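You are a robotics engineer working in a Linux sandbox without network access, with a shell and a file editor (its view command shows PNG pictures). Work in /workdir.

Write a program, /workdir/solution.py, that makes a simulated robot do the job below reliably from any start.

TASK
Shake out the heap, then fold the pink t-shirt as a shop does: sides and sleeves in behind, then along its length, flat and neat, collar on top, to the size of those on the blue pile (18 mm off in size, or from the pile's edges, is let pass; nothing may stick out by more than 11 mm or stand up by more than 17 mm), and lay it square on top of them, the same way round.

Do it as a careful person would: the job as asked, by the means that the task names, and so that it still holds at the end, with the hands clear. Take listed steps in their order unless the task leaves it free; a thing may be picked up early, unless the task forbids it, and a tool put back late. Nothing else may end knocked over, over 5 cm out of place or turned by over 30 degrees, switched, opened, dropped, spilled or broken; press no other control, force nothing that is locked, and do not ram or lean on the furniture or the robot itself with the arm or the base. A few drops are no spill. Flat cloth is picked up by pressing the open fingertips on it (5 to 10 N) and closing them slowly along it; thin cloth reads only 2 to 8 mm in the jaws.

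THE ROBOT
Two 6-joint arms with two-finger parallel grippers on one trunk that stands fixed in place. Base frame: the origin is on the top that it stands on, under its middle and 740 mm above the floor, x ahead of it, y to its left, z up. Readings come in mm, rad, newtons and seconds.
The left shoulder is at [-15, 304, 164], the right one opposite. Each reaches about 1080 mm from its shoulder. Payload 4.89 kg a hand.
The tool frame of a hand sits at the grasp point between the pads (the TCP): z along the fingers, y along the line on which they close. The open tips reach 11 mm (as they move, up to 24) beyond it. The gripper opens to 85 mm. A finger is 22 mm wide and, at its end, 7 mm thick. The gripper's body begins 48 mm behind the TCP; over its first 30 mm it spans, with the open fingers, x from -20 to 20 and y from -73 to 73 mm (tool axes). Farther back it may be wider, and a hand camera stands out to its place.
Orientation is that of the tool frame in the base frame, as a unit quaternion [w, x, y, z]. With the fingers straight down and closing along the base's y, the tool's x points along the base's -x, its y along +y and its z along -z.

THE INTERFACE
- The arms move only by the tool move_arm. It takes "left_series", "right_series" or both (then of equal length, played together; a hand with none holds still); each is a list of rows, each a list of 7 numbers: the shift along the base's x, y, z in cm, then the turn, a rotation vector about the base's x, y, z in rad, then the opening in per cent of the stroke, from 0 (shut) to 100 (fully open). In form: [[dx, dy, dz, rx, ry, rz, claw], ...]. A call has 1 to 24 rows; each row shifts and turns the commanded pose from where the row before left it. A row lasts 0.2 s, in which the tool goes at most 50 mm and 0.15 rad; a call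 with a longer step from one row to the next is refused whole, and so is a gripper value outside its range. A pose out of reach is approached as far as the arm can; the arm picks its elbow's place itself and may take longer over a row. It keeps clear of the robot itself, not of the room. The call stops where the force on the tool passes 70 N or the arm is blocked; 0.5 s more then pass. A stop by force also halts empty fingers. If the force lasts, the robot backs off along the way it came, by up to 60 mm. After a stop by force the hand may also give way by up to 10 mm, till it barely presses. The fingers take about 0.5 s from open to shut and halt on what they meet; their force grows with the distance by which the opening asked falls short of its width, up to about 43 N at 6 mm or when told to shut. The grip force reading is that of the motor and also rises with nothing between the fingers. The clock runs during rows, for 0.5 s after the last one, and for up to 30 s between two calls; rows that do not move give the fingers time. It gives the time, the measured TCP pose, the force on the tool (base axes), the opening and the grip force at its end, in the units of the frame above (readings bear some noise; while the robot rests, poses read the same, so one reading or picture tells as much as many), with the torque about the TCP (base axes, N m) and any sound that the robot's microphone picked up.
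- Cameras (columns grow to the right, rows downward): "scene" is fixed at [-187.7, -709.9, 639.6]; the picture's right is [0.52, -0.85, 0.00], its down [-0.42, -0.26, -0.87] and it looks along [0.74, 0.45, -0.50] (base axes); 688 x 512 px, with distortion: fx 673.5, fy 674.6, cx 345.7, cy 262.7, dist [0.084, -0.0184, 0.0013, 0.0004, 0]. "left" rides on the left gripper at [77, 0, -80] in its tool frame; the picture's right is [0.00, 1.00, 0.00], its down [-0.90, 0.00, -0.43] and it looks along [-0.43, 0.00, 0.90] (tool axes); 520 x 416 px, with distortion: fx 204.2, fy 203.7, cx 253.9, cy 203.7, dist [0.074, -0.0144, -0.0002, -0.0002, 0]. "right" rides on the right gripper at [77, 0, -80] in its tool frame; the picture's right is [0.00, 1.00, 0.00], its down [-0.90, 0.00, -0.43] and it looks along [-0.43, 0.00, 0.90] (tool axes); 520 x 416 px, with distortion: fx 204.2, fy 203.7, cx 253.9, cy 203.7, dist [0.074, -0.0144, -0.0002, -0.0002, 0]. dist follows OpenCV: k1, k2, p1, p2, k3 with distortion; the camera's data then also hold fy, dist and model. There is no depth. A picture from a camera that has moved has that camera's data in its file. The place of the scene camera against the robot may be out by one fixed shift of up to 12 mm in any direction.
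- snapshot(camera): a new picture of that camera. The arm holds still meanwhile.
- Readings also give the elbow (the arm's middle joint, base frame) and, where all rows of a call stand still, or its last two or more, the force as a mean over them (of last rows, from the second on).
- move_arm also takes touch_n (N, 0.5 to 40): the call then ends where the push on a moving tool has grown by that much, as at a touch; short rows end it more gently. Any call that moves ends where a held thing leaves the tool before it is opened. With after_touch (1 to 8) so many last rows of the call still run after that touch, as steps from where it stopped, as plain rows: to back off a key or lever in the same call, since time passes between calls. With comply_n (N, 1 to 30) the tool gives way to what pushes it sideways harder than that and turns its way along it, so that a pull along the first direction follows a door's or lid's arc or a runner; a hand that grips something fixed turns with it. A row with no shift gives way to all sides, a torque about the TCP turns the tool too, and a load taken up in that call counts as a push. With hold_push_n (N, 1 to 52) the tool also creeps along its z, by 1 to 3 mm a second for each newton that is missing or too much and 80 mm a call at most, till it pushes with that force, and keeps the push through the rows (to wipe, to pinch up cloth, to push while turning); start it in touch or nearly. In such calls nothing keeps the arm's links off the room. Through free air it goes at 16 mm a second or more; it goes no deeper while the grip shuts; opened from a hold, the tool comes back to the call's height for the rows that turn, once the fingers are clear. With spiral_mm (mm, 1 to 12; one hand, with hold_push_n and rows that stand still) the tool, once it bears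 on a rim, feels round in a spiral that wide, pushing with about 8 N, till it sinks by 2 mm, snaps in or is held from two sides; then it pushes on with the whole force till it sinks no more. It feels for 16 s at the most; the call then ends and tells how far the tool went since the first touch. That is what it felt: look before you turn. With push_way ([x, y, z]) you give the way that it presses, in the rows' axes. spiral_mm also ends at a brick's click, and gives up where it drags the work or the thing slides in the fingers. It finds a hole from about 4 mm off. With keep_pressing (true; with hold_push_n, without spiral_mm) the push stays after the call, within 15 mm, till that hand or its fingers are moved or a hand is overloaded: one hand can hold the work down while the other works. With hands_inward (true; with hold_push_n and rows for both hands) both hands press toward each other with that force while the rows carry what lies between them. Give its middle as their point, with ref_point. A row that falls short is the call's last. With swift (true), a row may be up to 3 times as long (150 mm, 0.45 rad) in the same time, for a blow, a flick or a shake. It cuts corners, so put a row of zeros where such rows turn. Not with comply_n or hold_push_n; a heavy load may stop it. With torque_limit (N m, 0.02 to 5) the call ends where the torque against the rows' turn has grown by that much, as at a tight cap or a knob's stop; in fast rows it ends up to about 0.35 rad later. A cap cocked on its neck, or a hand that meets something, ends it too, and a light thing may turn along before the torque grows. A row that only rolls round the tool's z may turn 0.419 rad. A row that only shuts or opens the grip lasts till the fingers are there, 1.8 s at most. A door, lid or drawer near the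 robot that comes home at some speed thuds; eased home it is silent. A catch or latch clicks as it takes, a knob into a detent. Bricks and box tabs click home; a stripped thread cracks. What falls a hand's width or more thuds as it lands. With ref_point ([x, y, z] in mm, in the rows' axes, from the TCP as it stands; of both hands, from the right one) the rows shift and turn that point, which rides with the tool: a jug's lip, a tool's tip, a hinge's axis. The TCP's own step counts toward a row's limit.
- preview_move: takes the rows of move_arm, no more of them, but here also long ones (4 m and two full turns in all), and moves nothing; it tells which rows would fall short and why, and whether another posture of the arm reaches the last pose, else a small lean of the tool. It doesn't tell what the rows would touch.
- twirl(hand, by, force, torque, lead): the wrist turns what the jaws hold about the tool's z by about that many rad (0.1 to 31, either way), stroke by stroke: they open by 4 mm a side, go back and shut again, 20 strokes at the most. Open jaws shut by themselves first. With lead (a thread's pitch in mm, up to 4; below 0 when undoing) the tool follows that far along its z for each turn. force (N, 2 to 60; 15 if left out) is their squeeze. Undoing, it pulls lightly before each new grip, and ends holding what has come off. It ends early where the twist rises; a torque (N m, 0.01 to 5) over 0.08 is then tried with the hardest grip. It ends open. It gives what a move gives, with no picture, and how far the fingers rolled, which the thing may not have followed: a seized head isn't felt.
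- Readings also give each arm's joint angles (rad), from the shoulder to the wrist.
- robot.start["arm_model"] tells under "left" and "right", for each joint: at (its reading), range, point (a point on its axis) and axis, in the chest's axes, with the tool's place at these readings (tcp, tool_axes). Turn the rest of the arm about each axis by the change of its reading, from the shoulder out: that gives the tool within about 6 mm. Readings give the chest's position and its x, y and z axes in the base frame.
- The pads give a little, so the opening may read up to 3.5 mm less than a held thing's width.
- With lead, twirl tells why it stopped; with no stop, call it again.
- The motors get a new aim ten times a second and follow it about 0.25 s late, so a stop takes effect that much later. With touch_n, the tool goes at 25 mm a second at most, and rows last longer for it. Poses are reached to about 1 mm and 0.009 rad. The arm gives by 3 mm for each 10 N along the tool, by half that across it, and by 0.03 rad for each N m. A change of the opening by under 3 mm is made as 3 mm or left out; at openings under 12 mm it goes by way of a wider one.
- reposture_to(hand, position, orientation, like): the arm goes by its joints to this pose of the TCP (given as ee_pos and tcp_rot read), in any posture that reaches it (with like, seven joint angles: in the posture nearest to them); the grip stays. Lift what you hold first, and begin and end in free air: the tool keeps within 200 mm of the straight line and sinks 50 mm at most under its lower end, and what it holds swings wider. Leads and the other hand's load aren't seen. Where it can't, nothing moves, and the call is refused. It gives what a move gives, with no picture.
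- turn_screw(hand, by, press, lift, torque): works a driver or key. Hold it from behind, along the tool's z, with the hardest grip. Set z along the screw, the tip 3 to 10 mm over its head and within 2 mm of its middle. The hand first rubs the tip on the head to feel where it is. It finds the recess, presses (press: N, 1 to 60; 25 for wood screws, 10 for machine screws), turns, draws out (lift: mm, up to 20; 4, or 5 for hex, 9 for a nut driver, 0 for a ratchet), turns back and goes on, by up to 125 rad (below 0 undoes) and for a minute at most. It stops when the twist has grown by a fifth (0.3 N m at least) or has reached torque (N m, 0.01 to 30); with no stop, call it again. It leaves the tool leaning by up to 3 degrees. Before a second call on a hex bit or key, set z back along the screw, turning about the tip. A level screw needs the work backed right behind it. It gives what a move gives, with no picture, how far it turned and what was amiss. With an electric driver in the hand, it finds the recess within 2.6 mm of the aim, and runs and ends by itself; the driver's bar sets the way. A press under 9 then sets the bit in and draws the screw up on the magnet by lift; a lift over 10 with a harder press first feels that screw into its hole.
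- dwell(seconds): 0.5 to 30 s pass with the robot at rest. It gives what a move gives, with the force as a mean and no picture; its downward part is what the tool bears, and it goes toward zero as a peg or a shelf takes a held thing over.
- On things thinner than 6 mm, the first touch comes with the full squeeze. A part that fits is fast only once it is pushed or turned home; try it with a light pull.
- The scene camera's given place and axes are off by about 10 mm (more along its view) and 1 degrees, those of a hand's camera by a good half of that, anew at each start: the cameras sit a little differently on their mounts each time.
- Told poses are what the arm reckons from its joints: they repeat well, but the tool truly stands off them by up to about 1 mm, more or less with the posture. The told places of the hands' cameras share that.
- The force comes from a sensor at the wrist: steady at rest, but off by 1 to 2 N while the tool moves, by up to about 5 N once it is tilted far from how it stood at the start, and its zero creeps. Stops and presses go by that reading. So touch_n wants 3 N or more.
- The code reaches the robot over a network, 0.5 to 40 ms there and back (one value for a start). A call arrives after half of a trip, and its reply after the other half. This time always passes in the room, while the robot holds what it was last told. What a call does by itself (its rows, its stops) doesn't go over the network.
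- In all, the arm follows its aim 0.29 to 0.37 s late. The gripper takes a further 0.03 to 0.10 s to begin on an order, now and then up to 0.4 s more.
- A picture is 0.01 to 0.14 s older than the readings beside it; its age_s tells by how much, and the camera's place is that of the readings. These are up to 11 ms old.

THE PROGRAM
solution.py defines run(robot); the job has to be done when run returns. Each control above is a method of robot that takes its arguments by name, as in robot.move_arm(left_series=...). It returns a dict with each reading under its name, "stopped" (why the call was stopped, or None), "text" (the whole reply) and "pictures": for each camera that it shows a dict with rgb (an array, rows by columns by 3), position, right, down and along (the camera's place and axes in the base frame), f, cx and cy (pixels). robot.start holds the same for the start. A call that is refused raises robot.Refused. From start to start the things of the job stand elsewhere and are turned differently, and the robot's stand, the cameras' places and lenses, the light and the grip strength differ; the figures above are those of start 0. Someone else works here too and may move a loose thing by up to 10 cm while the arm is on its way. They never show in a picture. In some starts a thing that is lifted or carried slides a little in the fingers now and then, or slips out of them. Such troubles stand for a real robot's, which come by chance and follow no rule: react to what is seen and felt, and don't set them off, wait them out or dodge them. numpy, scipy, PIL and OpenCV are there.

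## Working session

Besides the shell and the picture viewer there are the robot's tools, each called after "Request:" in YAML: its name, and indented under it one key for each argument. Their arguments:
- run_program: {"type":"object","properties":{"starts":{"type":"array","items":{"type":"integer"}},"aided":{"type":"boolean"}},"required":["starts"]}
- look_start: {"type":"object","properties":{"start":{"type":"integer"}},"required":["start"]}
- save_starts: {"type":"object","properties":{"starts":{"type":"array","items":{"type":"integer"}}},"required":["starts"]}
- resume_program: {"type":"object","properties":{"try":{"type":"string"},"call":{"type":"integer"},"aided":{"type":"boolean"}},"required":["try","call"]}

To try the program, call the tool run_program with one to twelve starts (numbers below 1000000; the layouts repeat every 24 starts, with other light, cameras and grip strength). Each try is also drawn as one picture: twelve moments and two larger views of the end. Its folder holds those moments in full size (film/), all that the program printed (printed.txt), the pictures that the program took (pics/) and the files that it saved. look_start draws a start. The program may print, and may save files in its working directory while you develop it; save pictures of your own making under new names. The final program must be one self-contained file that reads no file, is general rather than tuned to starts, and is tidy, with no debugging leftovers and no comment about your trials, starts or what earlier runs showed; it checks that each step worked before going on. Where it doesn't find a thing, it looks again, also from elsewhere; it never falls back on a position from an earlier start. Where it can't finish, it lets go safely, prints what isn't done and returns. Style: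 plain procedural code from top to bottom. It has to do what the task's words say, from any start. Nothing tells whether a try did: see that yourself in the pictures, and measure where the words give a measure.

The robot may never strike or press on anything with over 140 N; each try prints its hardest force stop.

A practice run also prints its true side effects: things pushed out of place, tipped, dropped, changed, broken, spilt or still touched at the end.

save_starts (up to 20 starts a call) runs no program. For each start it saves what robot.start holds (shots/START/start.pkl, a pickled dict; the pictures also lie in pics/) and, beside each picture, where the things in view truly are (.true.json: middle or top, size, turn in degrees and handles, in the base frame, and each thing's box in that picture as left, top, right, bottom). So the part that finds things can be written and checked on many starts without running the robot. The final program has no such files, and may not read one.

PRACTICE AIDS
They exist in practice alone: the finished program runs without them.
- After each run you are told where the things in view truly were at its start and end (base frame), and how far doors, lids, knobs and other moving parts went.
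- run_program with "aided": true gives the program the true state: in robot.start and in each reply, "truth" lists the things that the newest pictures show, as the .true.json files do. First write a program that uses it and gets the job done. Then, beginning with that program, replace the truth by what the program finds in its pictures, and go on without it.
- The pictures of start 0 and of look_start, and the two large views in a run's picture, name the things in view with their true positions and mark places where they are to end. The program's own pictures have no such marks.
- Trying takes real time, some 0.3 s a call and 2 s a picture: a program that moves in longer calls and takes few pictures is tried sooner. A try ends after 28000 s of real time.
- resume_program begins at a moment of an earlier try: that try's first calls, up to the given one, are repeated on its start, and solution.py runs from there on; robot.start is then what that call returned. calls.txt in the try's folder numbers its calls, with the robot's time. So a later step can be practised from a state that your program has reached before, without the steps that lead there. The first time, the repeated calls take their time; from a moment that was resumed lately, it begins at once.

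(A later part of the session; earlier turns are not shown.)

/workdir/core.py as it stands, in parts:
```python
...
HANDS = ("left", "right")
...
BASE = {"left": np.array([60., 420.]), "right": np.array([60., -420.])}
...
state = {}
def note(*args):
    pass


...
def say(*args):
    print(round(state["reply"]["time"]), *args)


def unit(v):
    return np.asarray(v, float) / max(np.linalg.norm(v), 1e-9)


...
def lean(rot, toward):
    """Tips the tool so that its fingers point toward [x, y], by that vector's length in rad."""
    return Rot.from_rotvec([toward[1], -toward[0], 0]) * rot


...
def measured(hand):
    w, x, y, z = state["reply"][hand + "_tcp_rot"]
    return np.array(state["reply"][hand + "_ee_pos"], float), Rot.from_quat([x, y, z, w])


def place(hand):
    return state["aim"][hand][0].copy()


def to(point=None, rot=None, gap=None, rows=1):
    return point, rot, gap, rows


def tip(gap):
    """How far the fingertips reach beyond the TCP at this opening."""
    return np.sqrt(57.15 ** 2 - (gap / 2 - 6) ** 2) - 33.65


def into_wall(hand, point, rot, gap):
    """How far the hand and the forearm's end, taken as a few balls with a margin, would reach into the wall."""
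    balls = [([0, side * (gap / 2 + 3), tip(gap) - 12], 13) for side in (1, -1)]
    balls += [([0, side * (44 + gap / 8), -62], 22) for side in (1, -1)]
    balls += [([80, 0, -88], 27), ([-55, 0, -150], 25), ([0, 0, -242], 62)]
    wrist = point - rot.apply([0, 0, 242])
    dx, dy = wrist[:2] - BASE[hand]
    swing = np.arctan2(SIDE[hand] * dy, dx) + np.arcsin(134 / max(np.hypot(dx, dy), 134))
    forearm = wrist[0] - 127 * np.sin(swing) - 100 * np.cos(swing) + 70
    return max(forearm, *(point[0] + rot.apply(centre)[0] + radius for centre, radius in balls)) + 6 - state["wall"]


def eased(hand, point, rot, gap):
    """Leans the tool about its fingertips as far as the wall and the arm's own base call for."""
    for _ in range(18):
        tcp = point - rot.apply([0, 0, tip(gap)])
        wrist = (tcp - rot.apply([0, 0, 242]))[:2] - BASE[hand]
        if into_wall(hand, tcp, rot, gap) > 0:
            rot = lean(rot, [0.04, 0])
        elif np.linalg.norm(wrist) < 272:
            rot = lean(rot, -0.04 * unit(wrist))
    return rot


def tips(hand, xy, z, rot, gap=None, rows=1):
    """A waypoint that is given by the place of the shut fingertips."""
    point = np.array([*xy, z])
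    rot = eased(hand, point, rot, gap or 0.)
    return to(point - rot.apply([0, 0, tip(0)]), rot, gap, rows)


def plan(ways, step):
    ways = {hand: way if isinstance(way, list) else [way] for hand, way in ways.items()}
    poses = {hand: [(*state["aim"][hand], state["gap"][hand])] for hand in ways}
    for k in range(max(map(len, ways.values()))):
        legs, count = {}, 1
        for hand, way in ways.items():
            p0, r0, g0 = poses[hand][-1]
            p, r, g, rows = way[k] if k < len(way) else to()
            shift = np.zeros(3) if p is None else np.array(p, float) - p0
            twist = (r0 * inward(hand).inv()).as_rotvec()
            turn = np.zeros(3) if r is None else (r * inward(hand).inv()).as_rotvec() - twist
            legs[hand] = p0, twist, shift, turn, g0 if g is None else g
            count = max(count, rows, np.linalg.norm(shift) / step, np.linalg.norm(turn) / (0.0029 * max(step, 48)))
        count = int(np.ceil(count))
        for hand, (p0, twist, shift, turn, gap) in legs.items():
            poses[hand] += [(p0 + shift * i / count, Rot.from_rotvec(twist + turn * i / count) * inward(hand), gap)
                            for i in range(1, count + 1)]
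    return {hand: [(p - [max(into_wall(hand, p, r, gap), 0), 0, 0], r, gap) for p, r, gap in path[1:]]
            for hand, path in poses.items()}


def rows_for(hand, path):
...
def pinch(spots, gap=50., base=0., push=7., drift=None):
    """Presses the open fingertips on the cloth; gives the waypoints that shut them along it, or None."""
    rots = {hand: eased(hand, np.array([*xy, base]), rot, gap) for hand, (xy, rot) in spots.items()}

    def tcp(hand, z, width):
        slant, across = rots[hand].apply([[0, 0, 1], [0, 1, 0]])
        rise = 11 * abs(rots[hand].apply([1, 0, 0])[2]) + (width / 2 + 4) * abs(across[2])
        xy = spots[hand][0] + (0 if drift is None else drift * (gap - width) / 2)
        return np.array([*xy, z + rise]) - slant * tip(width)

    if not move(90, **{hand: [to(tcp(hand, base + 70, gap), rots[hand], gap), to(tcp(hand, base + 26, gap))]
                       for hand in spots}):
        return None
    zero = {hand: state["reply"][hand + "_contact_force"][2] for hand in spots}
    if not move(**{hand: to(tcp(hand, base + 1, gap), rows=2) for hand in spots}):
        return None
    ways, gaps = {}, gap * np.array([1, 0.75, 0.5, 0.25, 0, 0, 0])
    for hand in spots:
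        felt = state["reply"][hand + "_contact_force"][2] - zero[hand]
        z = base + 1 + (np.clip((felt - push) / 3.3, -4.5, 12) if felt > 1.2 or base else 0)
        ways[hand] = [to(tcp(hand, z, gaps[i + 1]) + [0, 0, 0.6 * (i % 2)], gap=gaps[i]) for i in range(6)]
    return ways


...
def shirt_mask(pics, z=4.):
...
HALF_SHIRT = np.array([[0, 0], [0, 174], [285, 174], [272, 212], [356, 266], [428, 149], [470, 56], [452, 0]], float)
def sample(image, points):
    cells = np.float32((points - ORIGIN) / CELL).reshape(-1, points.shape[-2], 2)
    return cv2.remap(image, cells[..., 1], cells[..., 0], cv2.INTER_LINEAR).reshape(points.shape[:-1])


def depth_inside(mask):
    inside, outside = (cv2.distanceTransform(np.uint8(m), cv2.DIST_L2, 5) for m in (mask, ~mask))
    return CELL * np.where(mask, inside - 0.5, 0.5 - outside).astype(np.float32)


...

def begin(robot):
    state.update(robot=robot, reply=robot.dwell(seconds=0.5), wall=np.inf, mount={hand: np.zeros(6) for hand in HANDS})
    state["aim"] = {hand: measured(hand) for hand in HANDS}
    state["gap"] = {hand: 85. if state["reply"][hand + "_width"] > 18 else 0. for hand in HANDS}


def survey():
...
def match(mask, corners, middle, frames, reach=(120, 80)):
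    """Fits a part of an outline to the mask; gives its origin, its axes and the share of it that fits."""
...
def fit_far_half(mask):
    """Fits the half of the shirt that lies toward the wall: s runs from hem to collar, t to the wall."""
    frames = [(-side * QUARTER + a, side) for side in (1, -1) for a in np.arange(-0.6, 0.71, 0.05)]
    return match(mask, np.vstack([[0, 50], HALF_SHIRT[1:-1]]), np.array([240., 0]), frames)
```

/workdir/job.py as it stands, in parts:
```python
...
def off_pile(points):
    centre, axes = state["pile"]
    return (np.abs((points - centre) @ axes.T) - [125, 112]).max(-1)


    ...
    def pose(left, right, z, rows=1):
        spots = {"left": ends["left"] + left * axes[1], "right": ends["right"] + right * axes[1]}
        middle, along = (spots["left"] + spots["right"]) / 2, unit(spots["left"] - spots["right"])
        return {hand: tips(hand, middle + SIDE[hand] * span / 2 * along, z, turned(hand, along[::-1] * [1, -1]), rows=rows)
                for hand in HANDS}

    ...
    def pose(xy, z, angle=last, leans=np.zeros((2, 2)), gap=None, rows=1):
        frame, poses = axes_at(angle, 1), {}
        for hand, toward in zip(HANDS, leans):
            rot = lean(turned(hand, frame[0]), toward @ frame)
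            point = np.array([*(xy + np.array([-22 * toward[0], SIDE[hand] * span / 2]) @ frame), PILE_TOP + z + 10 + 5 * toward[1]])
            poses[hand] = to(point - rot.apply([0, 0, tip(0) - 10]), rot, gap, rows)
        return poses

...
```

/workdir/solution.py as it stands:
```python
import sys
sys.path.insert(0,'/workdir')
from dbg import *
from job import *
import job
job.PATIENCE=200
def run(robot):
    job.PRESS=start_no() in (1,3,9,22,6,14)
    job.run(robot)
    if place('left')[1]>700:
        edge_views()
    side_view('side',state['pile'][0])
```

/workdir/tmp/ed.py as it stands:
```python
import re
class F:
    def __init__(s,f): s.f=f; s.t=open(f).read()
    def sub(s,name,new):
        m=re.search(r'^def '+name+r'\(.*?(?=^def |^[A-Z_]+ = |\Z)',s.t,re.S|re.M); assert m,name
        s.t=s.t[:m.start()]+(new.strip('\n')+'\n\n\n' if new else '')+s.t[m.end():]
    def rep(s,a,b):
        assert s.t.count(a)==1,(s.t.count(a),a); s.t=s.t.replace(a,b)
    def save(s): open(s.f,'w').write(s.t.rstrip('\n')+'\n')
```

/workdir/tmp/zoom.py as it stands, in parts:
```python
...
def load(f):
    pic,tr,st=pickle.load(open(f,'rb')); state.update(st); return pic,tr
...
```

View /workdir/tmp/m.png

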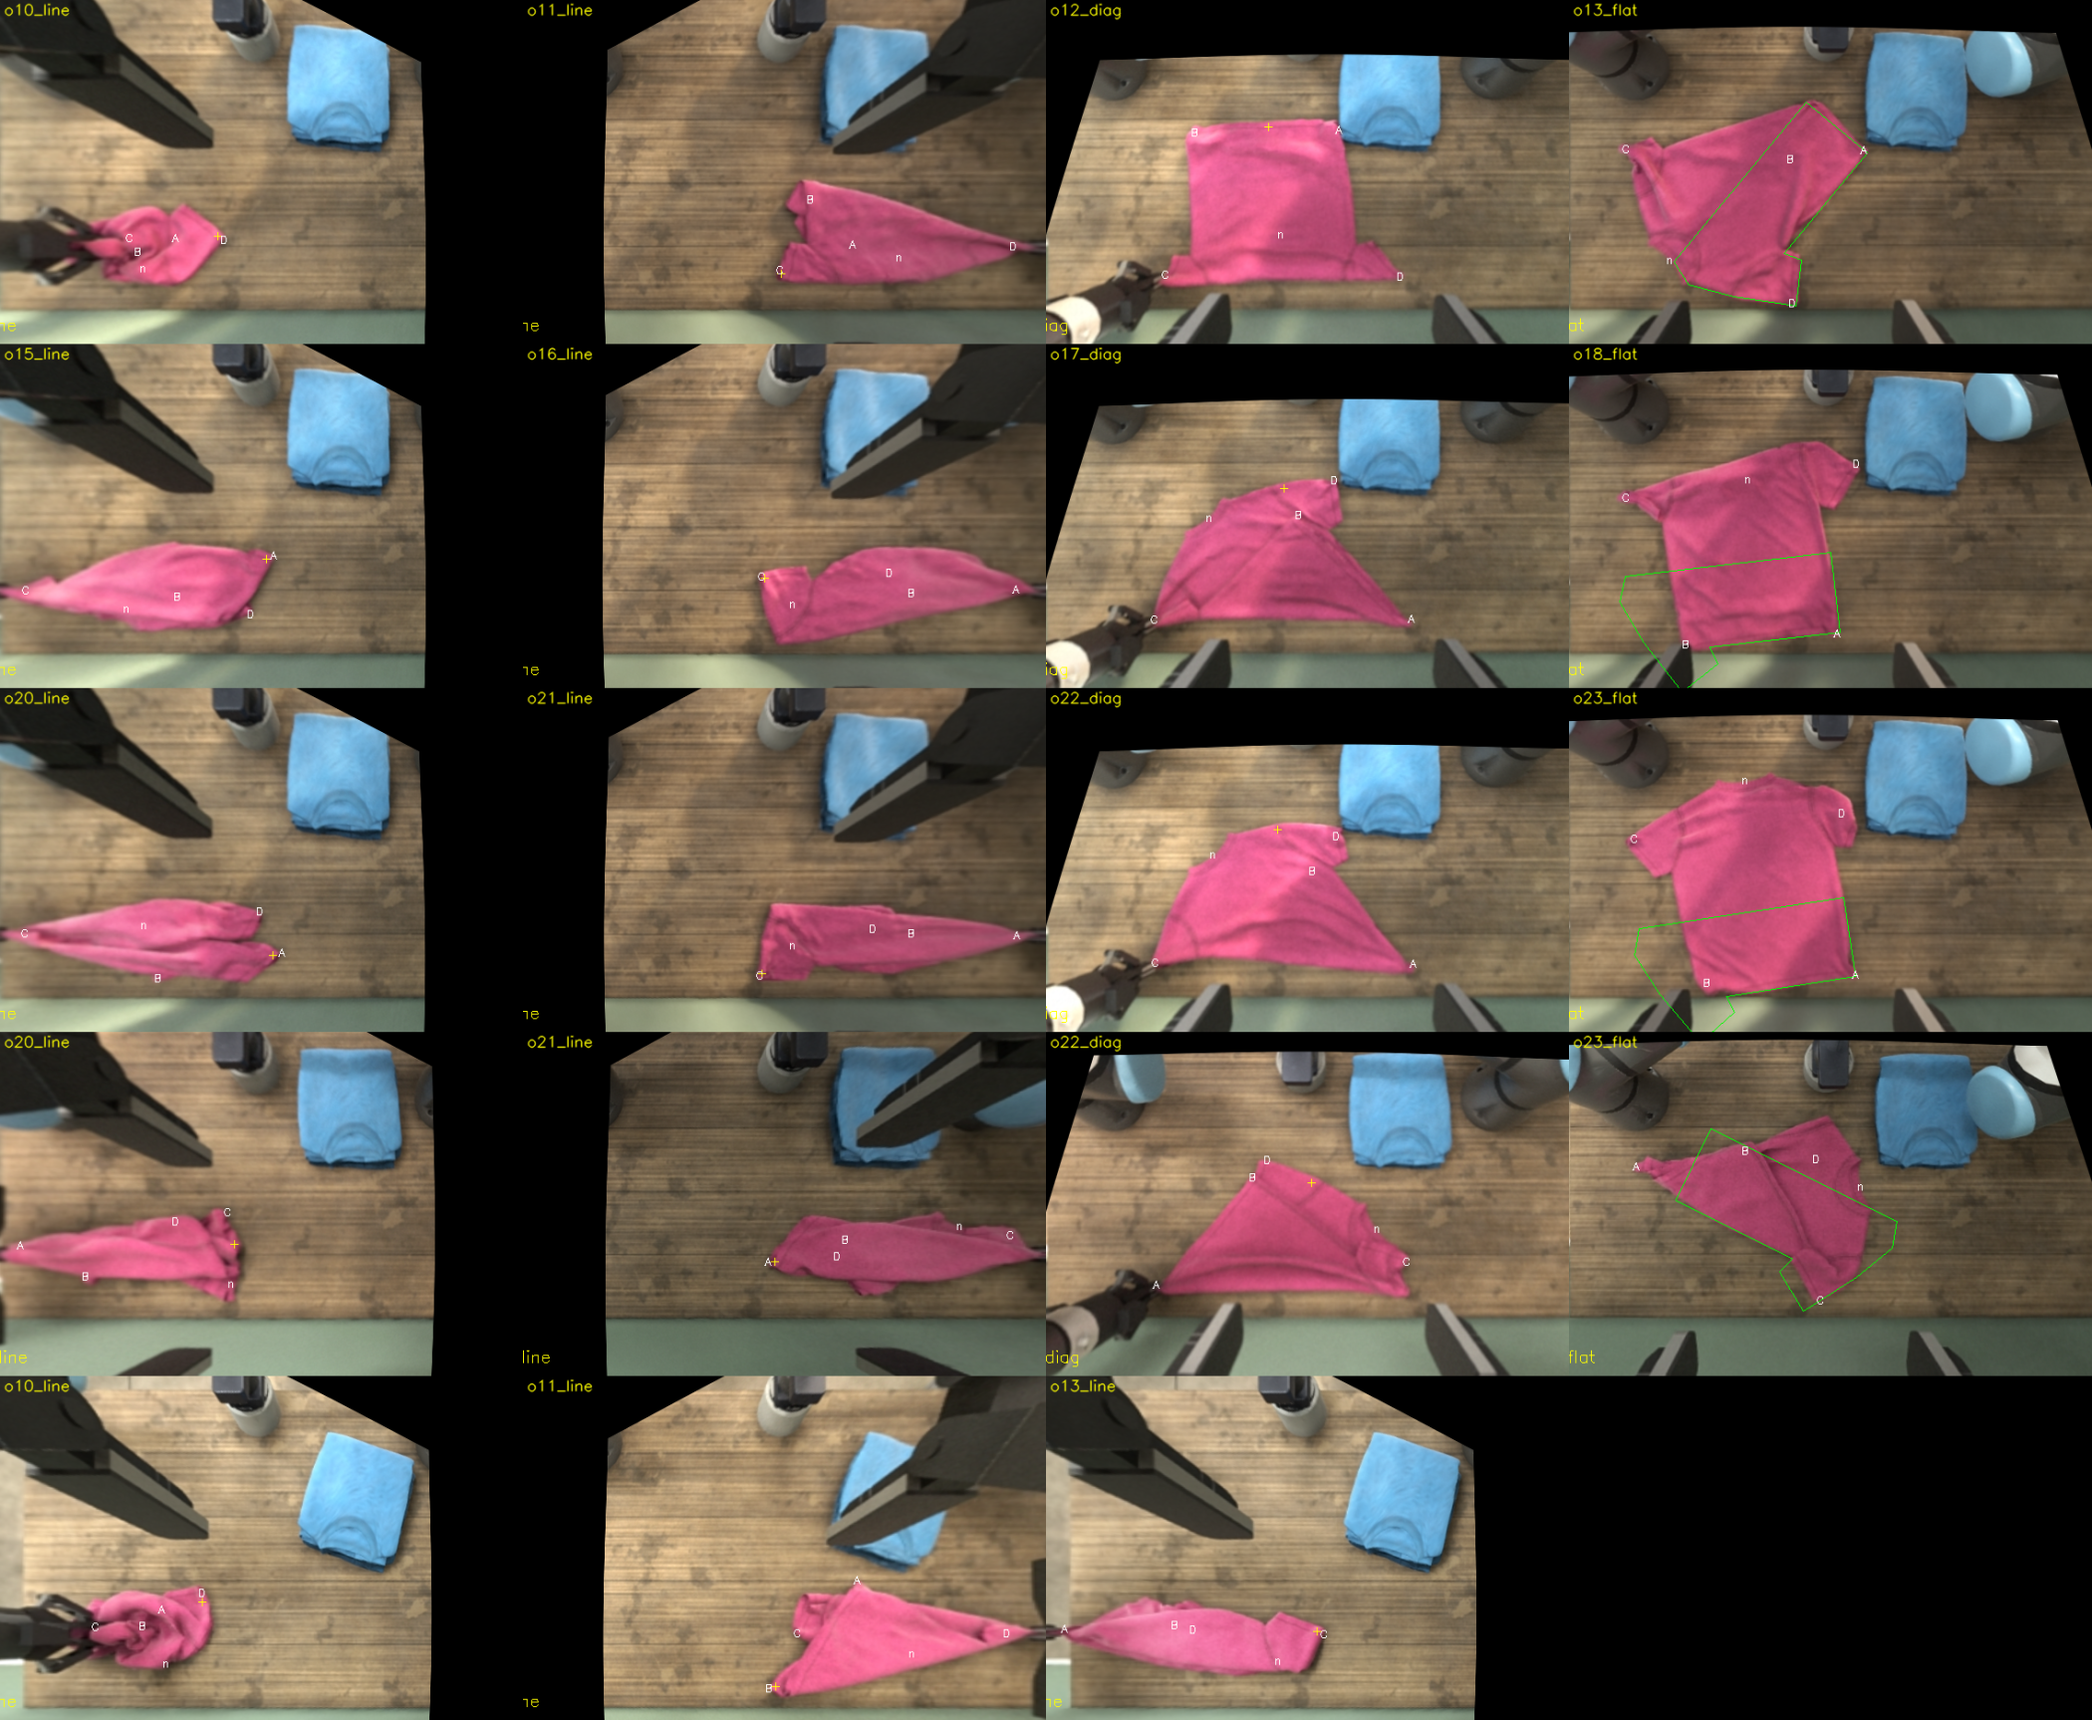

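```bash
cd /workdir; cp job.py tmp/job_v7.py; cp core.py tmp/core_v7.py; cat > tmp/e1.py <<'E'
import sys; sys.path.insert(0,'tmp')
from ed import F
c=F('core.py')
c.rep('''def into_wall(''','''def wrist(point, rot):
    return point - rot.apply([0, 0, 242])


def into_wall(''')
c.rep('''    wrist = point - rot.apply([0, 0, 242])
    dx, dy = wrist[:2] - BASE[hand]
''','''    dx, dy = wrist(point, rot)[:2] - BASE[hand]
''')
c.rep("forearm = wrist[0] - 127","forearm = BASE[hand][0] + dx - 127")
c.sub('eased','''
def eased(hand, point, rot, gap):
    """Leans the tool about its fingertips as far as the wall and the arm's own base call for."""
    for _ in range(18):
        tcp = point - rot.apply([0, 0, tip(gap)])
        reach = wrist(tcp, rot)[:2] - BASE[hand]
        if into_wall(hand, tcp, rot, gap) > 0:
            rot = lean(rot, [0.04, 0])
        elif np.linalg.norm(reach) < 272:
            rot = lean(rot, -0.04 * unit(reach))
    return rot


def parted(left, right):
    """The left tool's pose, leant about its fingertips as far as it takes to keep the two wrists apart."""
    point, rot = left
    away = wrist(*left) - wrist(*right)
    short = max(135 - np.linalg.norm(away[:2]), 0) * np.clip(3 - abs(away[2]) / 70, 0, 1)
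    leant = lean(rot, -short / 255 * unit(away[:2]))
    return point + rot.apply([0, 0, tip(0)]) - leant.apply([0, 0, tip(0)]), leant
''')
c.rep('''    return {hand: [(p - [max(into_wall(''','''    if len(poses) == 2:
        poses["left"] = [(*parted(left[:2], right[:2]), left[2]) for left, right in zip(poses["left"], poses["right"])]
    return {hand: [(p - [max(into_wall(''')
c.sub('move','''
def take_stock():
    state["reply"] = state["robot"].dwell(seconds=0.5)
    state["aim"] = {hand: measured(hand) for hand in HANDS}


def send(paths, touch):
    """Plays the paths in one call; gives the number of rows done and what stopped it, if anything."""
    series, ends = {}, {}
    for hand, path in paths.items():
        series[hand + "_series"], ends[hand] = rows_for(hand, path)
    rows = np.array(list(series.values()))
    swift = np.linalg.norm(rows[..., :3], axis=2).max() > 4.95 or np.linalg.norm(rows[..., 3:6], axis=2).max() > 0.148
    try:
        reply = state["reply"] = state["robot"].move_arm(**series, swift=bool(swift), **({"touch_n": touch} if touch else {}))
    except state["robot"].Refused:
        take_stock()
        say("REFUSED")
        away = sum(np.linalg.norm([pose[0] for pose in path] - place(hand), axis=1) for hand, path in paths.items())
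        return np.argmin(away) + 1, "broken off"
    note(reply)
    if not reply["stopped"] and "out of reach" not in reply["text"]:
        state["aim"].update(ends)
        return rows.shape[1], None
    state["aim"] = {hand: measured(hand) for hand in HANDS}
    row = re.search(r"stopped in row (\\d+)", reply["text"])
    return min(int(row.group(1)), rows.shape[1]) if row else rows.shape[1], reply["text"]


def move(step=45., touch=None, **ways):
    """Takes the hands through their waypoints in short calls, going on after a harmless stop; gives whether they got there."""
    paths, stops = plan(ways, step), 0
    while any(paths.values()):
        done, stop = send({hand: path[:12] for hand, path in paths.items()}, touch)
        state["gap"].update({hand: path[done - 1][2] for hand, path in paths.items()})
        if stop is None:
            paths = {hand: path[done:] for hand, path in paths.items()}
            continue
        stops += 1
        if stops > 3 or not any(words in stop for words in ("left the tool", "broken off", "near the other arm")):
            return False
        step = min(step / 2, 20) if "near the other arm" in stop else step * 1.05
        paths = plan({hand: [to(*pose) for pose in path[done - 1:]] for hand, path in paths.items()}, step)
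    return True
''')
c.rep('''    rots = {hand: eased(hand, np.array([*xy, base]), rot, gap) for hand, (xy, rot) in spots.items()}
''','''    rots = {hand: eased(hand, np.array([*xy, base]), rot, gap) for hand, (xy, rot) in spots.items()}
    if len(spots) == 2:
        rots["left"] = parted(*((np.array([*spots[hand][0], base]) - rots[hand].apply([0, 0, tip(gap)]), rots[hand])
                                for hand in HANDS))[1]
''')
c.sub('begin','''
def begin(robot):
    state.update(robot=robot, wall=np.inf, mount={hand: np.zeros(6) for hand in HANDS})
    take_stock()
    state["gap"] = {hand: 85. if state["reply"][hand + "_width"] > 18 else 0. for hand in HANDS}
''')
c.t+='''

def fit_whole(mask):
    shape = np.vstack([HALF_SHIRT, HALF_SHIRT[-2::-1] * [1, -1]])
    return match(mask, shape, np.array([245., 0]), [(a, 1) for a in np.arange(0, 2 * np.pi, 0.09)], (56, 56))
'''
c.save()
E
python3 tmp/e1.py; cat > tmp/t3.py <<'E'
import sys,glob,re,os; sys.path.insert(0,'/workdir')
from job import *
import pickle
np.set_printoptions(precision=0,suppress=True,linewidth=220)
for f in sorted(glob.glob('/workdir/runs/0[2-5]*/o*_flat.png')):
    d,n=re.match(r'(.*)/o(\d+)_flat',f).groups()
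    try: pic,tr,st=pickle.load(open(f'{d}/p{n}.pkl','rb'))
    except Exception as e: continue
    if not tr or 'pile' not in st: continue
    t=[x for x in tr if x['name'].startswith('pink')]
    if not t: continue
    state.update(st); mask=shirt_mask([pic]); o,a,share=fit_far_half(mask)
    if share>0.62 and a[0,1]>0: continue
    o2,a2,s2=fit_whole(mask); cs=o2+np.array([[18,156],[18,-156]])@a2; C=np.array(t[0]['own_corners'])[:,:2]
    dd=lambda p:np.linalg.norm(C[:2]-p,axis=1).min().round()
    far=o+np.array([20,150])@a
    print(d[-11:],n,'half',round(share,2),round(a[0,1],1),dd(far),'whole',round(s2,2),[(dd(p),round(float(sample(depth_inside(mask),p[None])[0])),round(off_pile(p))) for p in cs],t[0]['lies_open'])
E
python3 tmp/t3.py 2>&1 | sed 's/np.float64//g'
```

```text
/027_start1 13 half 0.54 0.9 132.0 whole 0.36 [((24.0), 7, 444), ((310.0), -236, 376)] 0.48
/027_start1 18 half 0.54 -1.0 28.0 whole 0.75 [((12.0), 9, 391), ((27.0), 20, 259)] 0.87
027_start11 13 half 0.52 0.9 104.0 whole 0.32 [((25.0), 10, 437), ((297.0), -239, 441)] 0.47
027_start11 18 half 0.45 0.9 280.0 whole 0.3 [((70.0), -21, 477), ((307.0), -222, 421)] 0.45
027_start16 13 half 0.45 0.9 324.0 whole 0.33 [((22.0), 12, 489), ((329.0), -238, 469)] 0.47
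027_start16 18 half 0.78 -0.9 19.0 whole 0.37 [((19.0), 2, 210), ((87.0), -64, -26)] 0.6
/027_start2 13 half 0.54 0.9 120.0 whole 0.39 [((15.0), 6, 444), ((306.0), -231, 416)] 0.5
/027_start2 18 half 0.77 -1.0 22.0 whole 0.33 [((15.0), 14, 9), ((319.0), -162, 212)] 0.48
/027_start6 13 half 0.54 0.9 121.0 whole 0.36 [((28.0), 12, 436), ((300.0), -231, 528)] 0.49
/027_start6 14 half 0.57 0.8 120.0 whole 0.49 [((305.0), -150, 320), ((111.0), -56, 580)] 0.72
/027_start6 15 half 0.48 1.0 58.0 whole 0.32 [((304.0), -144, 285), ((111.0), -61, 547)] 0.63
/027_start6 20 half 0.48 0.9 124.0 whole 0.32 [((37.0), 18, 434), ((326.0), -217, 525)] 0.5
/027_start9 13 half 0.46 -1.0 142.0 whole 0.47 [((168.0), -76, -40), ((336.0), -202, 220)] 0.6
035_start16 13 half 0.49 0.9 308.0 whole 0.3 [((36.0), -21, 536), ((316.0), -184, 438)] 0.49
035_start16 18 half 0.86 -1.0 26.0 whole 0.61 [((22.0), 15, 195), ((22.0), 17, 68)] 0.75
/035_start2 13 half 0.4 -1.0 210.0 whole 0.41 [((76.0), -22, 11), ((272.0), -152, 317)] 0.69
/035_start2 18 half 0.8 -1.0 28.0 whole 0.3 [((464.0), 2, 451), ((462.0), -79, 400)] 0.52
050_start22 23 half 0.58 0.9 131.0 whole 0.3 [((95.0), -43, 431), ((253.0), -181, 487)] 0.57
/050_start3 13 half 0.82 -0.6 25.0 whole 0.53 [((17.0), 13, 9), ((230.0), -117, 244)] 0.79
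/050_start3 18 half 0.54 -1.0 29.0 whole 0.66 [((7.0), 7, 359), ((25.0), 18, 287)] 0.82
/050_start3 23 half 0.52 -1.0 28.0 whole 0.77 [((22.0), -1, 347), ((26.0), 18, 287)] 0.92
```

```bash
cd /workdir; ls; wc -l core.py job.py dbg.py solution.py; cat core.py
```

```text
__pycache__
core.py
dbg.py
dev.py
job.py
pics
runs
shots
solution.py
start0
steps.py
tmp
  452 core.py
  552 job.py
   92 dbg.py
   12 solution.py
 1108 total
import re

import cv2
import numpy as np
from scipy.optimize import least_squares
from scipy.spatial.transform import Rotation as Rot

HANDS = ("left", "right")
SIDE = {"left": 1, "right": -1}
OTHER = {"left": "right", "right": "left"}
BASE = {"left": np.array([60., 420.]), "right": np.array([60., -420.])}
QUARTER = np.pi / 2
CELL = 2.
ORIGIN = np.array([-140., -660.])
GRID = np.stack(np.meshgrid(np.arange(ORIGIN[0], 760, CELL), np.arange(ORIGIN[1], 680, CELL), indexing="ij"), -1)

state = {}


def note(*args):
    pass


def show(*args, **options):
    pass


def snap(name):
    pass


def say(*args):
    print(round(state["reply"]["time"]), *args)


def unit(v):
    return np.asarray(v, float) / max(np.linalg.norm(v), 1e-9)


def down(yaw=0., pitch=0.):
    return Rot.from_euler("ZY", [yaw, pitch]) * Rot.from_rotvec([0, np.pi, 0])


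def lean(rot, toward):
    """Tips the tool so that its fingers point toward [x, y], by that vector's length in rad."""
    return Rot.from_rotvec([toward[1], -toward[0], 0]) * rot


def inward(hand, pitch=0.):
    return down(-SIDE[hand] * QUARTER, pitch)


def measured(hand):
    w, x, y, z = state["reply"][hand + "_tcp_rot"]
    return np.array(state["reply"][hand + "_ee_pos"], float), Rot.from_quat([x, y, z, w])


def place(hand):
    return state["aim"][hand][0].copy()


def to(point=None, rot=None, gap=None, rows=1):
    return point, rot, gap, rows


def tip(gap):
    """How far the fingertips reach beyond the TCP at this opening."""
    return np.sqrt(57.15 ** 2 - (gap / 2 - 6) ** 2) - 33.65


def wrist(point, rot):
    return point - rot.apply([0, 0, 242])


def into_wall(hand, point, rot, gap):
    """How far the hand and the forearm's end, taken as a few balls with a margin, would reach into the wall."""
    balls = [([0, side * (gap / 2 + 3), tip(gap) - 12], 13) for side in (1, -1)]
    balls += [([0, side * (44 + gap / 8), -62], 22) for side in (1, -1)]
    balls += [([80, 0, -88], 27), ([-55, 0, -150], 25), ([0, 0, -242], 62)]
    dx, dy = wrist(point, rot)[:2] - BASE[hand]
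    swing = np.arctan2(SIDE[hand] * dy, dx) + np.arcsin(134 / max(np.hypot(dx, dy), 134))
    forearm = BASE[hand][0] + dx - 127 * np.sin(swing) - 100 * np.cos(swing) + 70
    return max(forearm, *(point[0] + rot.apply(centre)[0] + radius for centre, radius in balls)) + 6 - state["wall"]


def eased(hand, point, rot, gap):
    """Leans the tool about its fingertips as far as the wall and the arm's own base call for."""
    for _ in range(18):
        tcp = point - rot.apply([0, 0, tip(gap)])
        reach = wrist(tcp, rot)[:2] - BASE[hand]
        if into_wall(hand, tcp, rot, gap) > 0:
            rot = lean(rot, [0.04, 0])
        elif np.linalg.norm(reach) < 272:
            rot = lean(rot, -0.04 * unit(reach))
    return rot


def parted(left, right):
    """The left tool's pose, leant about its fingertips as far as it takes to keep the two wrists apart."""
    point, rot = left
    away = wrist(*left) - wrist(*right)
    short = max(135 - np.linalg.norm(away[:2]), 0) * np.clip(3 - abs(away[2]) / 70, 0, 1)
    leant = lean(rot, -short / 255 * unit(away[:2]))
    return point + rot.apply([0, 0, tip(0)]) - leant.apply([0, 0, tip(0)]), leant


def tips(hand, xy, z, rot, gap=None, rows=1):
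    """A waypoint that is given by the place of the shut fingertips."""
    point = np.array([*xy, z])
    rot = eased(hand, point, rot, gap or 0.)
    return to(point - rot.apply([0, 0, tip(0)]), rot, gap, rows)


def plan(ways, step):
    ways = {hand: way if isinstance(way, list) else [way] for hand, way in ways.items()}
    poses = {hand: [(*state["aim"][hand], state["gap"][hand])] for hand in ways}
    for k in range(max(map(len, ways.values()))):
        legs, count = {}, 1
        for hand, way in ways.items():
            p0, r0, g0 = poses[hand][-1]
            p, r, g, rows = way[k] if k < len(way) else to()
            shift = np.zeros(3) if p is None else np.array(p, float) - p0
            twist = (r0 * inward(hand).inv()).as_rotvec()
            turn = np.zeros(3) if r is None else (r * inward(hand).inv()).as_rotvec() - twist
            legs[hand] = p0, twist, shift, turn, g0 if g is None else g
            count = max(count, rows, np.linalg.norm(shift) / step, np.linalg.norm(turn) / (0.0029 * max(step, 48)))
        count = int(np.ceil(count))
        for hand, (p0, twist, shift, turn, gap) in legs.items():
            poses[hand] += [(p0 + shift * i / count, Rot.from_rotvec(twist + turn * i / count) * inward(hand), gap)
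                            for i in range(1, count + 1)]
    if len(poses) == 2:
        poses["left"] = [(*parted(left[:2], right[:2]), left[2]) for left, right in zip(poses["left"], poses["right"])]
    return {hand: [(p - [max(into_wall(hand, p, r, gap), 0), 0, 0], r, gap) for p, r, gap in path[1:]]
            for hand, path in poses.items()}


def rows_for(hand, path):
    rows, (p0, r0) = [], state["aim"][hand]
    for p, r, gap in path:
        if np.linalg.norm(p - p0) < 0.05:
            p = p + [0, 0, 0.1]
        rows.append([*((p - p0) / 10).tolist(), *(r * r0.inv()).as_rotvec().tolist(), float(np.clip(gap / 0.85, 0, 100))])
        p0, r0 = p, r
    return rows, (p0, r0)


def take_stock():
    state["reply"] = state["robot"].dwell(seconds=0.5)
    state["aim"] = {hand: measured(hand) for hand in HANDS}


def send(paths, touch):
    """Plays the paths in one call; gives the number of rows done and what stopped it, if anything."""
    series, ends = {}, {}
    for hand, path in paths.items():
        series[hand + "_series"], ends[hand] = rows_for(hand, path)
    rows = np.array(list(series.values()))
    swift = np.linalg.norm(rows[..., :3], axis=2).max() > 4.95 or np.linalg.norm(rows[..., 3:6], axis=2).max() > 0.148
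    try:
        reply = state["reply"] = state["robot"].move_arm(**series, swift=bool(swift), **({"touch_n": touch} if touch else {}))
    except state["robot"].Refused:
        take_stock()
        say("REFUSED")
        away = sum(np.linalg.norm([pose[0] for pose in path] - place(hand), axis=1) for hand, path in paths.items())
        return np.argmin(away) + 1, "broken off"
    note(reply)
    if not reply["stopped"] and "out of reach" not in reply["text"]:
        state["aim"].update(ends)
        return rows.shape[1], None
    state["aim"] = {hand: measured(hand) for hand in HANDS}
    row = re.search(r"stopped in row (\d+)", reply["text"])
    return min(int(row.group(1)), rows.shape[1]) if row else rows.shape[1], reply["text"]


def move(step=45., touch=None, **ways):
    """Takes the hands through their waypoints in short calls, going on after a harmless stop; gives whether they got there."""
    paths, stops = plan(ways, step), 0
    while any(paths.values()):
        done, stop = send({hand: path[:12] for hand, path in paths.items()}, touch)
        state["gap"].update({hand: path[done - 1][2] for hand, path in paths.items()})
        if stop is None:
            paths = {hand: path[done:] for hand, path in paths.items()}
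            continue
        stops += 1
        if stops > 3 or not any(words in stop for words in ("left the tool", "broken off", "near the other arm")):
            return False
        step = min(step / 2, 20) if "near the other arm" in stop else step * 1.05
        paths = plan({hand: [to(*pose) for pose in path[done - 1:]] for hand, path in paths.items()}, step)
    return True


def in_reach(**ways):
    series = {hand + "_series": rows_for(hand, path[:24])[0] for hand, path in plan(ways, 150.).items()}
    return "every row is in reach" in state["robot"].preview_move(**series)["text"]


def pinch(spots, gap=50., base=0., push=7., drift=None):
    """Presses the open fingertips on the cloth; gives the waypoints that shut them along it, or None."""
    rots = {hand: eased(hand, np.array([*xy, base]), rot, gap) for hand, (xy, rot) in spots.items()}
    if len(spots) == 2:
        rots["left"] = parted(*((np.array([*spots[hand][0], base]) - rots[hand].apply([0, 0, tip(gap)]), rots[hand])
                                for hand in HANDS))[1]

    def tcp(hand, z, width):
        slant, across = rots[hand].apply([[0, 0, 1], [0, 1, 0]])
        rise = 11 * abs(rots[hand].apply([1, 0, 0])[2]) + (width / 2 + 4) * abs(across[2])
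        xy = spots[hand][0] + (0 if drift is None else drift * (gap - width) / 2)
        return np.array([*xy, z + rise]) - slant * tip(width)

    if not move(90, **{hand: [to(tcp(hand, base + 70, gap), rots[hand], gap), to(tcp(hand, base + 26, gap))]
                       for hand in spots}):
        return None
    zero = {hand: state["reply"][hand + "_contact_force"][2] for hand in spots}
    if not move(**{hand: to(tcp(hand, base + 1, gap), rows=2) for hand in spots}):
        return None
    ways, gaps = {}, gap * np.array([1, 0.75, 0.5, 0.25, 0, 0, 0])
    for hand in spots:
        felt = state["reply"][hand + "_contact_force"][2] - zero[hand]
        z = base + 1 + (np.clip((felt - push) / 3.3, -4.5, 12) if felt > 1.2 or base else 0)
        ways[hand] = [to(tcp(hand, z, gaps[i + 1]) + [0, 0, 0.6 * (i % 2)], gap=gaps[i]) for i in range(6)]
    return ways


def holds(*hands):
    return all(state["reply"][hand + "_width"] > 0.8 for hand in hands)


def look(hand):
    pic = state["robot"].snapshot(camera=hand)["pictures"][hand]
    pic["hand"] = hand
    return pic


def camera(pic, mount=None):
    mount = state["mount"][pic["hand"]] if mount is None else mount
    axes = np.array([pic["right"], pic["down"], pic["along"]])
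    return pic["position"] + mount[:3] @ axes, Rot.from_rotvec(mount[3:]).as_matrix() @ axes


def from_above(pic, image, z=0., grid=GRID):
    origin, axes = camera(pic)
    q = (np.dstack([grid, np.full(grid.shape[:2], z)]) - origin) @ axes.T
    x, y = (q[..., i] / np.maximum(q[..., 2], 1e-3) for i in (0, 1))
    k1, k2, p1, p2, k3 = pic["dist"]
    r2 = np.minimum(x * x + y * y, 3.5)
    bend = 1 + k1 * r2 + k2 * r2 ** 2 + k3 * r2 ** 3
    u = pic["f"] * (x * bend + 2 * p1 * x * y + p2 * (r2 + 2 * x * x)) + pic["cx"]
    v = pic["fy"] * (y * bend + p1 * (r2 + 2 * y * y) + 2 * p2 * x * y) + pic["cy"]
    return cv2.remap(image, np.float32(u), np.float32(v), cv2.INTER_LINEAR)


def colours(pic):
    r, g, b = cv2.split(cv2.GaussianBlur(np.float32(pic["rgb"]), (0, 0), 0.7))
    total = r + g + b + 30
    return {"pink": (r + b - 2 * g) / total, "blue": (b - r) / total, "warm": (r - g) / total}


def table_detail(pic):
    hue = colours(pic)
    bare = np.float32((hue["pink"] < 0.1) & (hue["blue"] < 0.05))
    bare[int(pic["cy"]) + 25:] = 0
    grey = np.log(from_above(pic, np.float32(pic["rgb"]).sum(2)) + 30)
    usable = cv2.erode(np.uint8(from_above(pic, bare) > 0.99), np.ones((49, 49), np.uint8)) > 0
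    return cv2.GaussianBlur(grey, (0, 0), 1.2) - cv2.GaussianBlur(grey, (0, 0), 5), usable


def same_spots(first, second, half=20, search=16):
    (a, usable_a), (b, usable_b), far, found = first, second, half + search, []
    for r in range(90, a.shape[0] - far, 24):
        for c in range(far, a.shape[1] - far, 24):
            if not (usable_a[r, c] and usable_b[r, c]):
                continue
            score = cv2.matchTemplate(b[r - far:r + far + 1, c - far:c + far + 1],
                                      a[r - half:r + half + 1, c - half:c + half + 1], cv2.TM_CCOEFF_NORMED)
            u, v = np.unravel_index(score.argmax(), score.shape)
            if score[u, v] < 0.7 or min(u, v) < 1 or max(u, v) >= 2 * search:
                continue
            s = score[u - 1:u + 2, v - 1:v + 2].astype(float)
            mixed = (s[2, 2] + s[0, 0] - s[0, 2] - s[2, 0]) / 4
            curve = np.array([[s[2, 1] + s[0, 1] - 2 * s[1, 1], mixed], [mixed, s[1, 2] + s[1, 0] - 2 * s[1, 1]]])
            if np.linalg.eigvalsh(curve).max() < -0.01:
                shift = np.array([u, v]) - search - np.linalg.solve(curve, [s[2, 1] - s[0, 1], s[1, 2] - s[1, 0]]) / 2
                found.append([[*GRID[r, c], 0], [*(GRID[r, c] + shift * CELL), 0]])
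    return np.reshape(found, (-1, 2, 3))


def calibrate(pics):
    details, pairs = [table_detail(pic) for pic in pics], []
    for i in range(len(pics)):
        for j in range(i):
            spots = same_spots(details[i], details[j])
            pairs.append([(pic, (spots[:, k] - camera(pic)[0]) @ camera(pic)[1].T)
                          for k, pic in enumerate((pics[i], pics[j]))])

    def mounts(x):
        return dict(zip(HANDS, x.reshape(2, 6) * [5, 5, 5, 0.01, 0.01, 0.01]))

    def errors(x):
        out = [0.7 * x]
        for pair in pairs:
            hits = []
            for pic, rays in pair:
                origin, axes = camera(pic, mounts(x)[pic["hand"]])
                rays = rays @ axes
                hits.append(origin[:2] - rays[:, :2] * origin[2] / rays[:, 2:])
            out.append((hits[0] - hits[1]).ravel())
        return np.concatenate(out)

    rough = least_squares(errors, np.zeros(12), loss="soft_l1").x
    fit = least_squares(errors, rough, loss="cauchy")
    state["mount"] = mounts(fit.x)


def find_wall(pics):
    steps = 0
    for pic in pics:
        hue = colours(pic)
        warm = cv2.GaussianBlur(from_above(pic, hue["warm"]), (0, 0), 1.5)
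        seen = cv2.erode(np.uint8(from_above(pic, np.float32(hue["pink"] < 0.1)) > 0.99), np.ones((15, 15), np.uint8))
        steps = steps + np.clip(np.roll(warm, 3, 0) - np.roll(warm, -3, 0), -0.05, 0.05) * seen
    score = np.convolve(steps[:, np.abs(GRID[0, :, 1]) < 450].mean(1), np.ones(5), "same")
    xs = GRID[:, 0, 0]
    return xs[np.argmax(score * (xs > 420))]


def shirt_mask(pics, z=4.):
    mask = np.any([from_above(pic, colours(pic)["pink"], z) > 0.15 for pic in pics], 0)
    mask = cv2.morphologyEx(np.uint8(mask), cv2.MORPH_OPEN, np.ones((3, 3), np.uint8))
    count, labels, stats, _ = cv2.connectedComponentsWithStats(mask)
    if count < 2:
        return mask > 0
    return labels == 1 + np.argmax(stats[1:, cv2.CC_STAT_AREA])


def outline(mask):
    contours, _ = cv2.findContours(np.uint8(mask), cv2.RETR_EXTERNAL, cv2.CHAIN_APPROX_NONE)
    return max(contours, key=len)[:, 0, ::-1] * CELL + ORIGIN


HALF_SHIRT = np.array([[0, 0], [0, 174], [285, 174], [272, 212], [356, 266], [428, 149], [470, 56], [452, 0]], float)


def sample(image, points):
    cells = np.float32((points - ORIGIN) / CELL).reshape(-1, points.shape[-2], 2)
    return cv2.remap(image, cells[..., 1], cells[..., 0], cv2.INTER_LINEAR).reshape(points.shape[:-1])


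def depth_inside(mask):
    inside, outside = (cv2.distanceTransform(np.uint8(m), cv2.DIST_L2, 5) for m in (mask, ~mask))
    return CELL * np.where(mask, inside - 0.5, 0.5 - outside).astype(np.float32)


def rim(corners, spacing=12.):
    points, normals = [], []
    for a, b in zip(corners[:-1], corners[1:]):
        count = max(1, round(np.linalg.norm(b - a) / spacing))
        points += [a + (b - a) * (i + 0.5) / count for i in range(count)]
        normals += [unit([a[1] - b[1], b[0] - a[0]])] * count
    return np.array(points), np.array(normals)


def axes_at(angle, side):
    c, s = np.cos(angle), np.sin(angle)
    return np.array([[c, s], [-s * side, c * side]])


def begin(robot):
    state.update(robot=robot, wall=np.inf, mount={hand: np.zeros(6) for hand in HANDS})
    take_stock()
    state["gap"] = {hand: 85. if state["reply"][hand + "_width"] > 18 else 0. for hand in HANDS}


def survey():
    pics = []
    for left, right in (
            (to([400, 330, 420], inward("left", 0.2), 85), to([400, -180, 540], down(0, 0.25), 85)),
            (to([400, 180, 540], down(0, 0.25)), to([400, -330, 420], inward("right", 0.2))),
            (to([290, 170, 260], down(0, 0.4)), to([400, -220, 260], down(-0.6, 0.1))),
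            (to([400, 150, 240], down(0.6, 0.1)), to([380, -330, 330], down(0, 0.44)))):
        move(110, left=[left, to()], right=[right, to()])
        pics += [look(hand) for hand in HANDS]
    calibrate(pics)
    state["wall"] = find_wall(pics)
    return pics


def largest(mask):
    mask = cv2.morphologyEx(np.uint8(mask), cv2.MORPH_OPEN, np.ones((3, 3), np.uint8))
    count, labels, stats, _ = cv2.connectedComponentsWithStats(mask)
    return labels == 1 + np.argmax(stats[1:, cv2.CC_STAT_AREA]) if count > 1 else mask > 0


def match(mask, corners, middle, frames, reach=(120, 80)):
    """Fits a part of an outline to the mask; gives its origin, its axes and the share of it that fits."""
    depth = depth_inside(mask)
    soft = np.clip(depth / 10, -1, 1)
    points, normals = rim(np.asarray(corners, float))
    shifts = np.stack(np.meshgrid(*(np.arange(-r, r + 1, 8.) for r in reach)), -1).reshape(-1, 1, 2)
    centre, best = GRID[mask].mean(0), (-np.inf,)
    for angle, side in frames:
        axes = axes_at(angle, side)
        origins = centre - middle @ axes + shifts
        score = (sample(soft, origins + (points - 8 * normals) @ axes)
                 - sample(soft, origins + (points + 8 * normals) @ axes)).mean(1)
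        if score.max() > best[0]:
            best = score.max(), side, np.array([*origins[score.argmax(), 0], angle * 300])

    def misses(x):
        return sample(depth, x[:2] + points @ axes_at(x[2] / 300, best[1])).astype(float)

    fit = least_squares(misses, best[2], lambda x: np.transpose([(misses(x + d) - misses(x - d)) / 2 for d in np.eye(3)]),
                        loss="cauchy", f_scale=4)
    return fit.x[:2], axes_at(fit.x[2] / 300, best[1]), np.mean(np.abs(fit.fun) < 8)


def ring_darkness(pic, centre, axes, z, arc=(-1.2, 1.2)):
    """How much darker than the cloth round it the front neckband is, looked for near this centre."""
    grey = np.log(np.float32(pic["rgb"]).sum(2) + 10)
    turns = np.linspace(*arc, 25)
    ways = np.column_stack([-np.cos(turns), np.sin(turns)])
    best = -1.
    for s in range(-12, 13, 3):
        for t in range(-12, 13, 3):
            rings = centre + ([s, t] + np.array([44., 56, 58, 60, 71])[:, None, None] * ways) @ axes
            shade = from_above(pic, grey, z, rings)
            best = max(best, np.median(np.minimum(shade[0], shade[4]) - shade[1:4].mean(0)))
    return best


PILE_HALF = np.array([[-117, 0], [-113, 94], [-40, 104], [77, 106], [92, 100], [115, 92], [117, 0]], float)


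def find_pile(pic):
    mask = largest(from_above(pic, colours(pic)["blue"], 28.) > 0.08)
    if mask.sum() * CELL ** 2 < 25000:
        return None
    shape = np.vstack([PILE_HALF, PILE_HALF[-2::-1] * [1, -1]])
    fits = [match(mask, shape, np.zeros(2), [(quarter * QUARTER + a, 1) for a in np.arange(-0.8, 0.81, 0.08)], (32, 32))
            for quarter in range(4)]
    rings = [ring_darkness(pic, centre + 100 * axes[0], axes, 38.) for centre, axes, share in fits]
    return (*fits[np.argmax(rings)], rings)


def fit_far_half(mask):
    """Fits the half of the shirt that lies toward the wall: s runs from hem to collar, t to the wall."""
    frames = [(-side * QUARTER + a, side) for side in (1, -1) for a in np.arange(-0.6, 0.71, 0.05)]
    return match(mask, np.vstack([[0, 50], HALF_SHIRT[1:-1]]), np.array([240., 0]), frames)


def fit_whole(mask):
    shape = np.vstack([HALF_SHIRT, HALF_SHIRT[-2::-1] * [1, -1]])
    return match(mask, shape, np.array([245., 0]), [(a, 1) for a in np.arange(0, 2 * np.pi, 0.09)], (56, 56))
```

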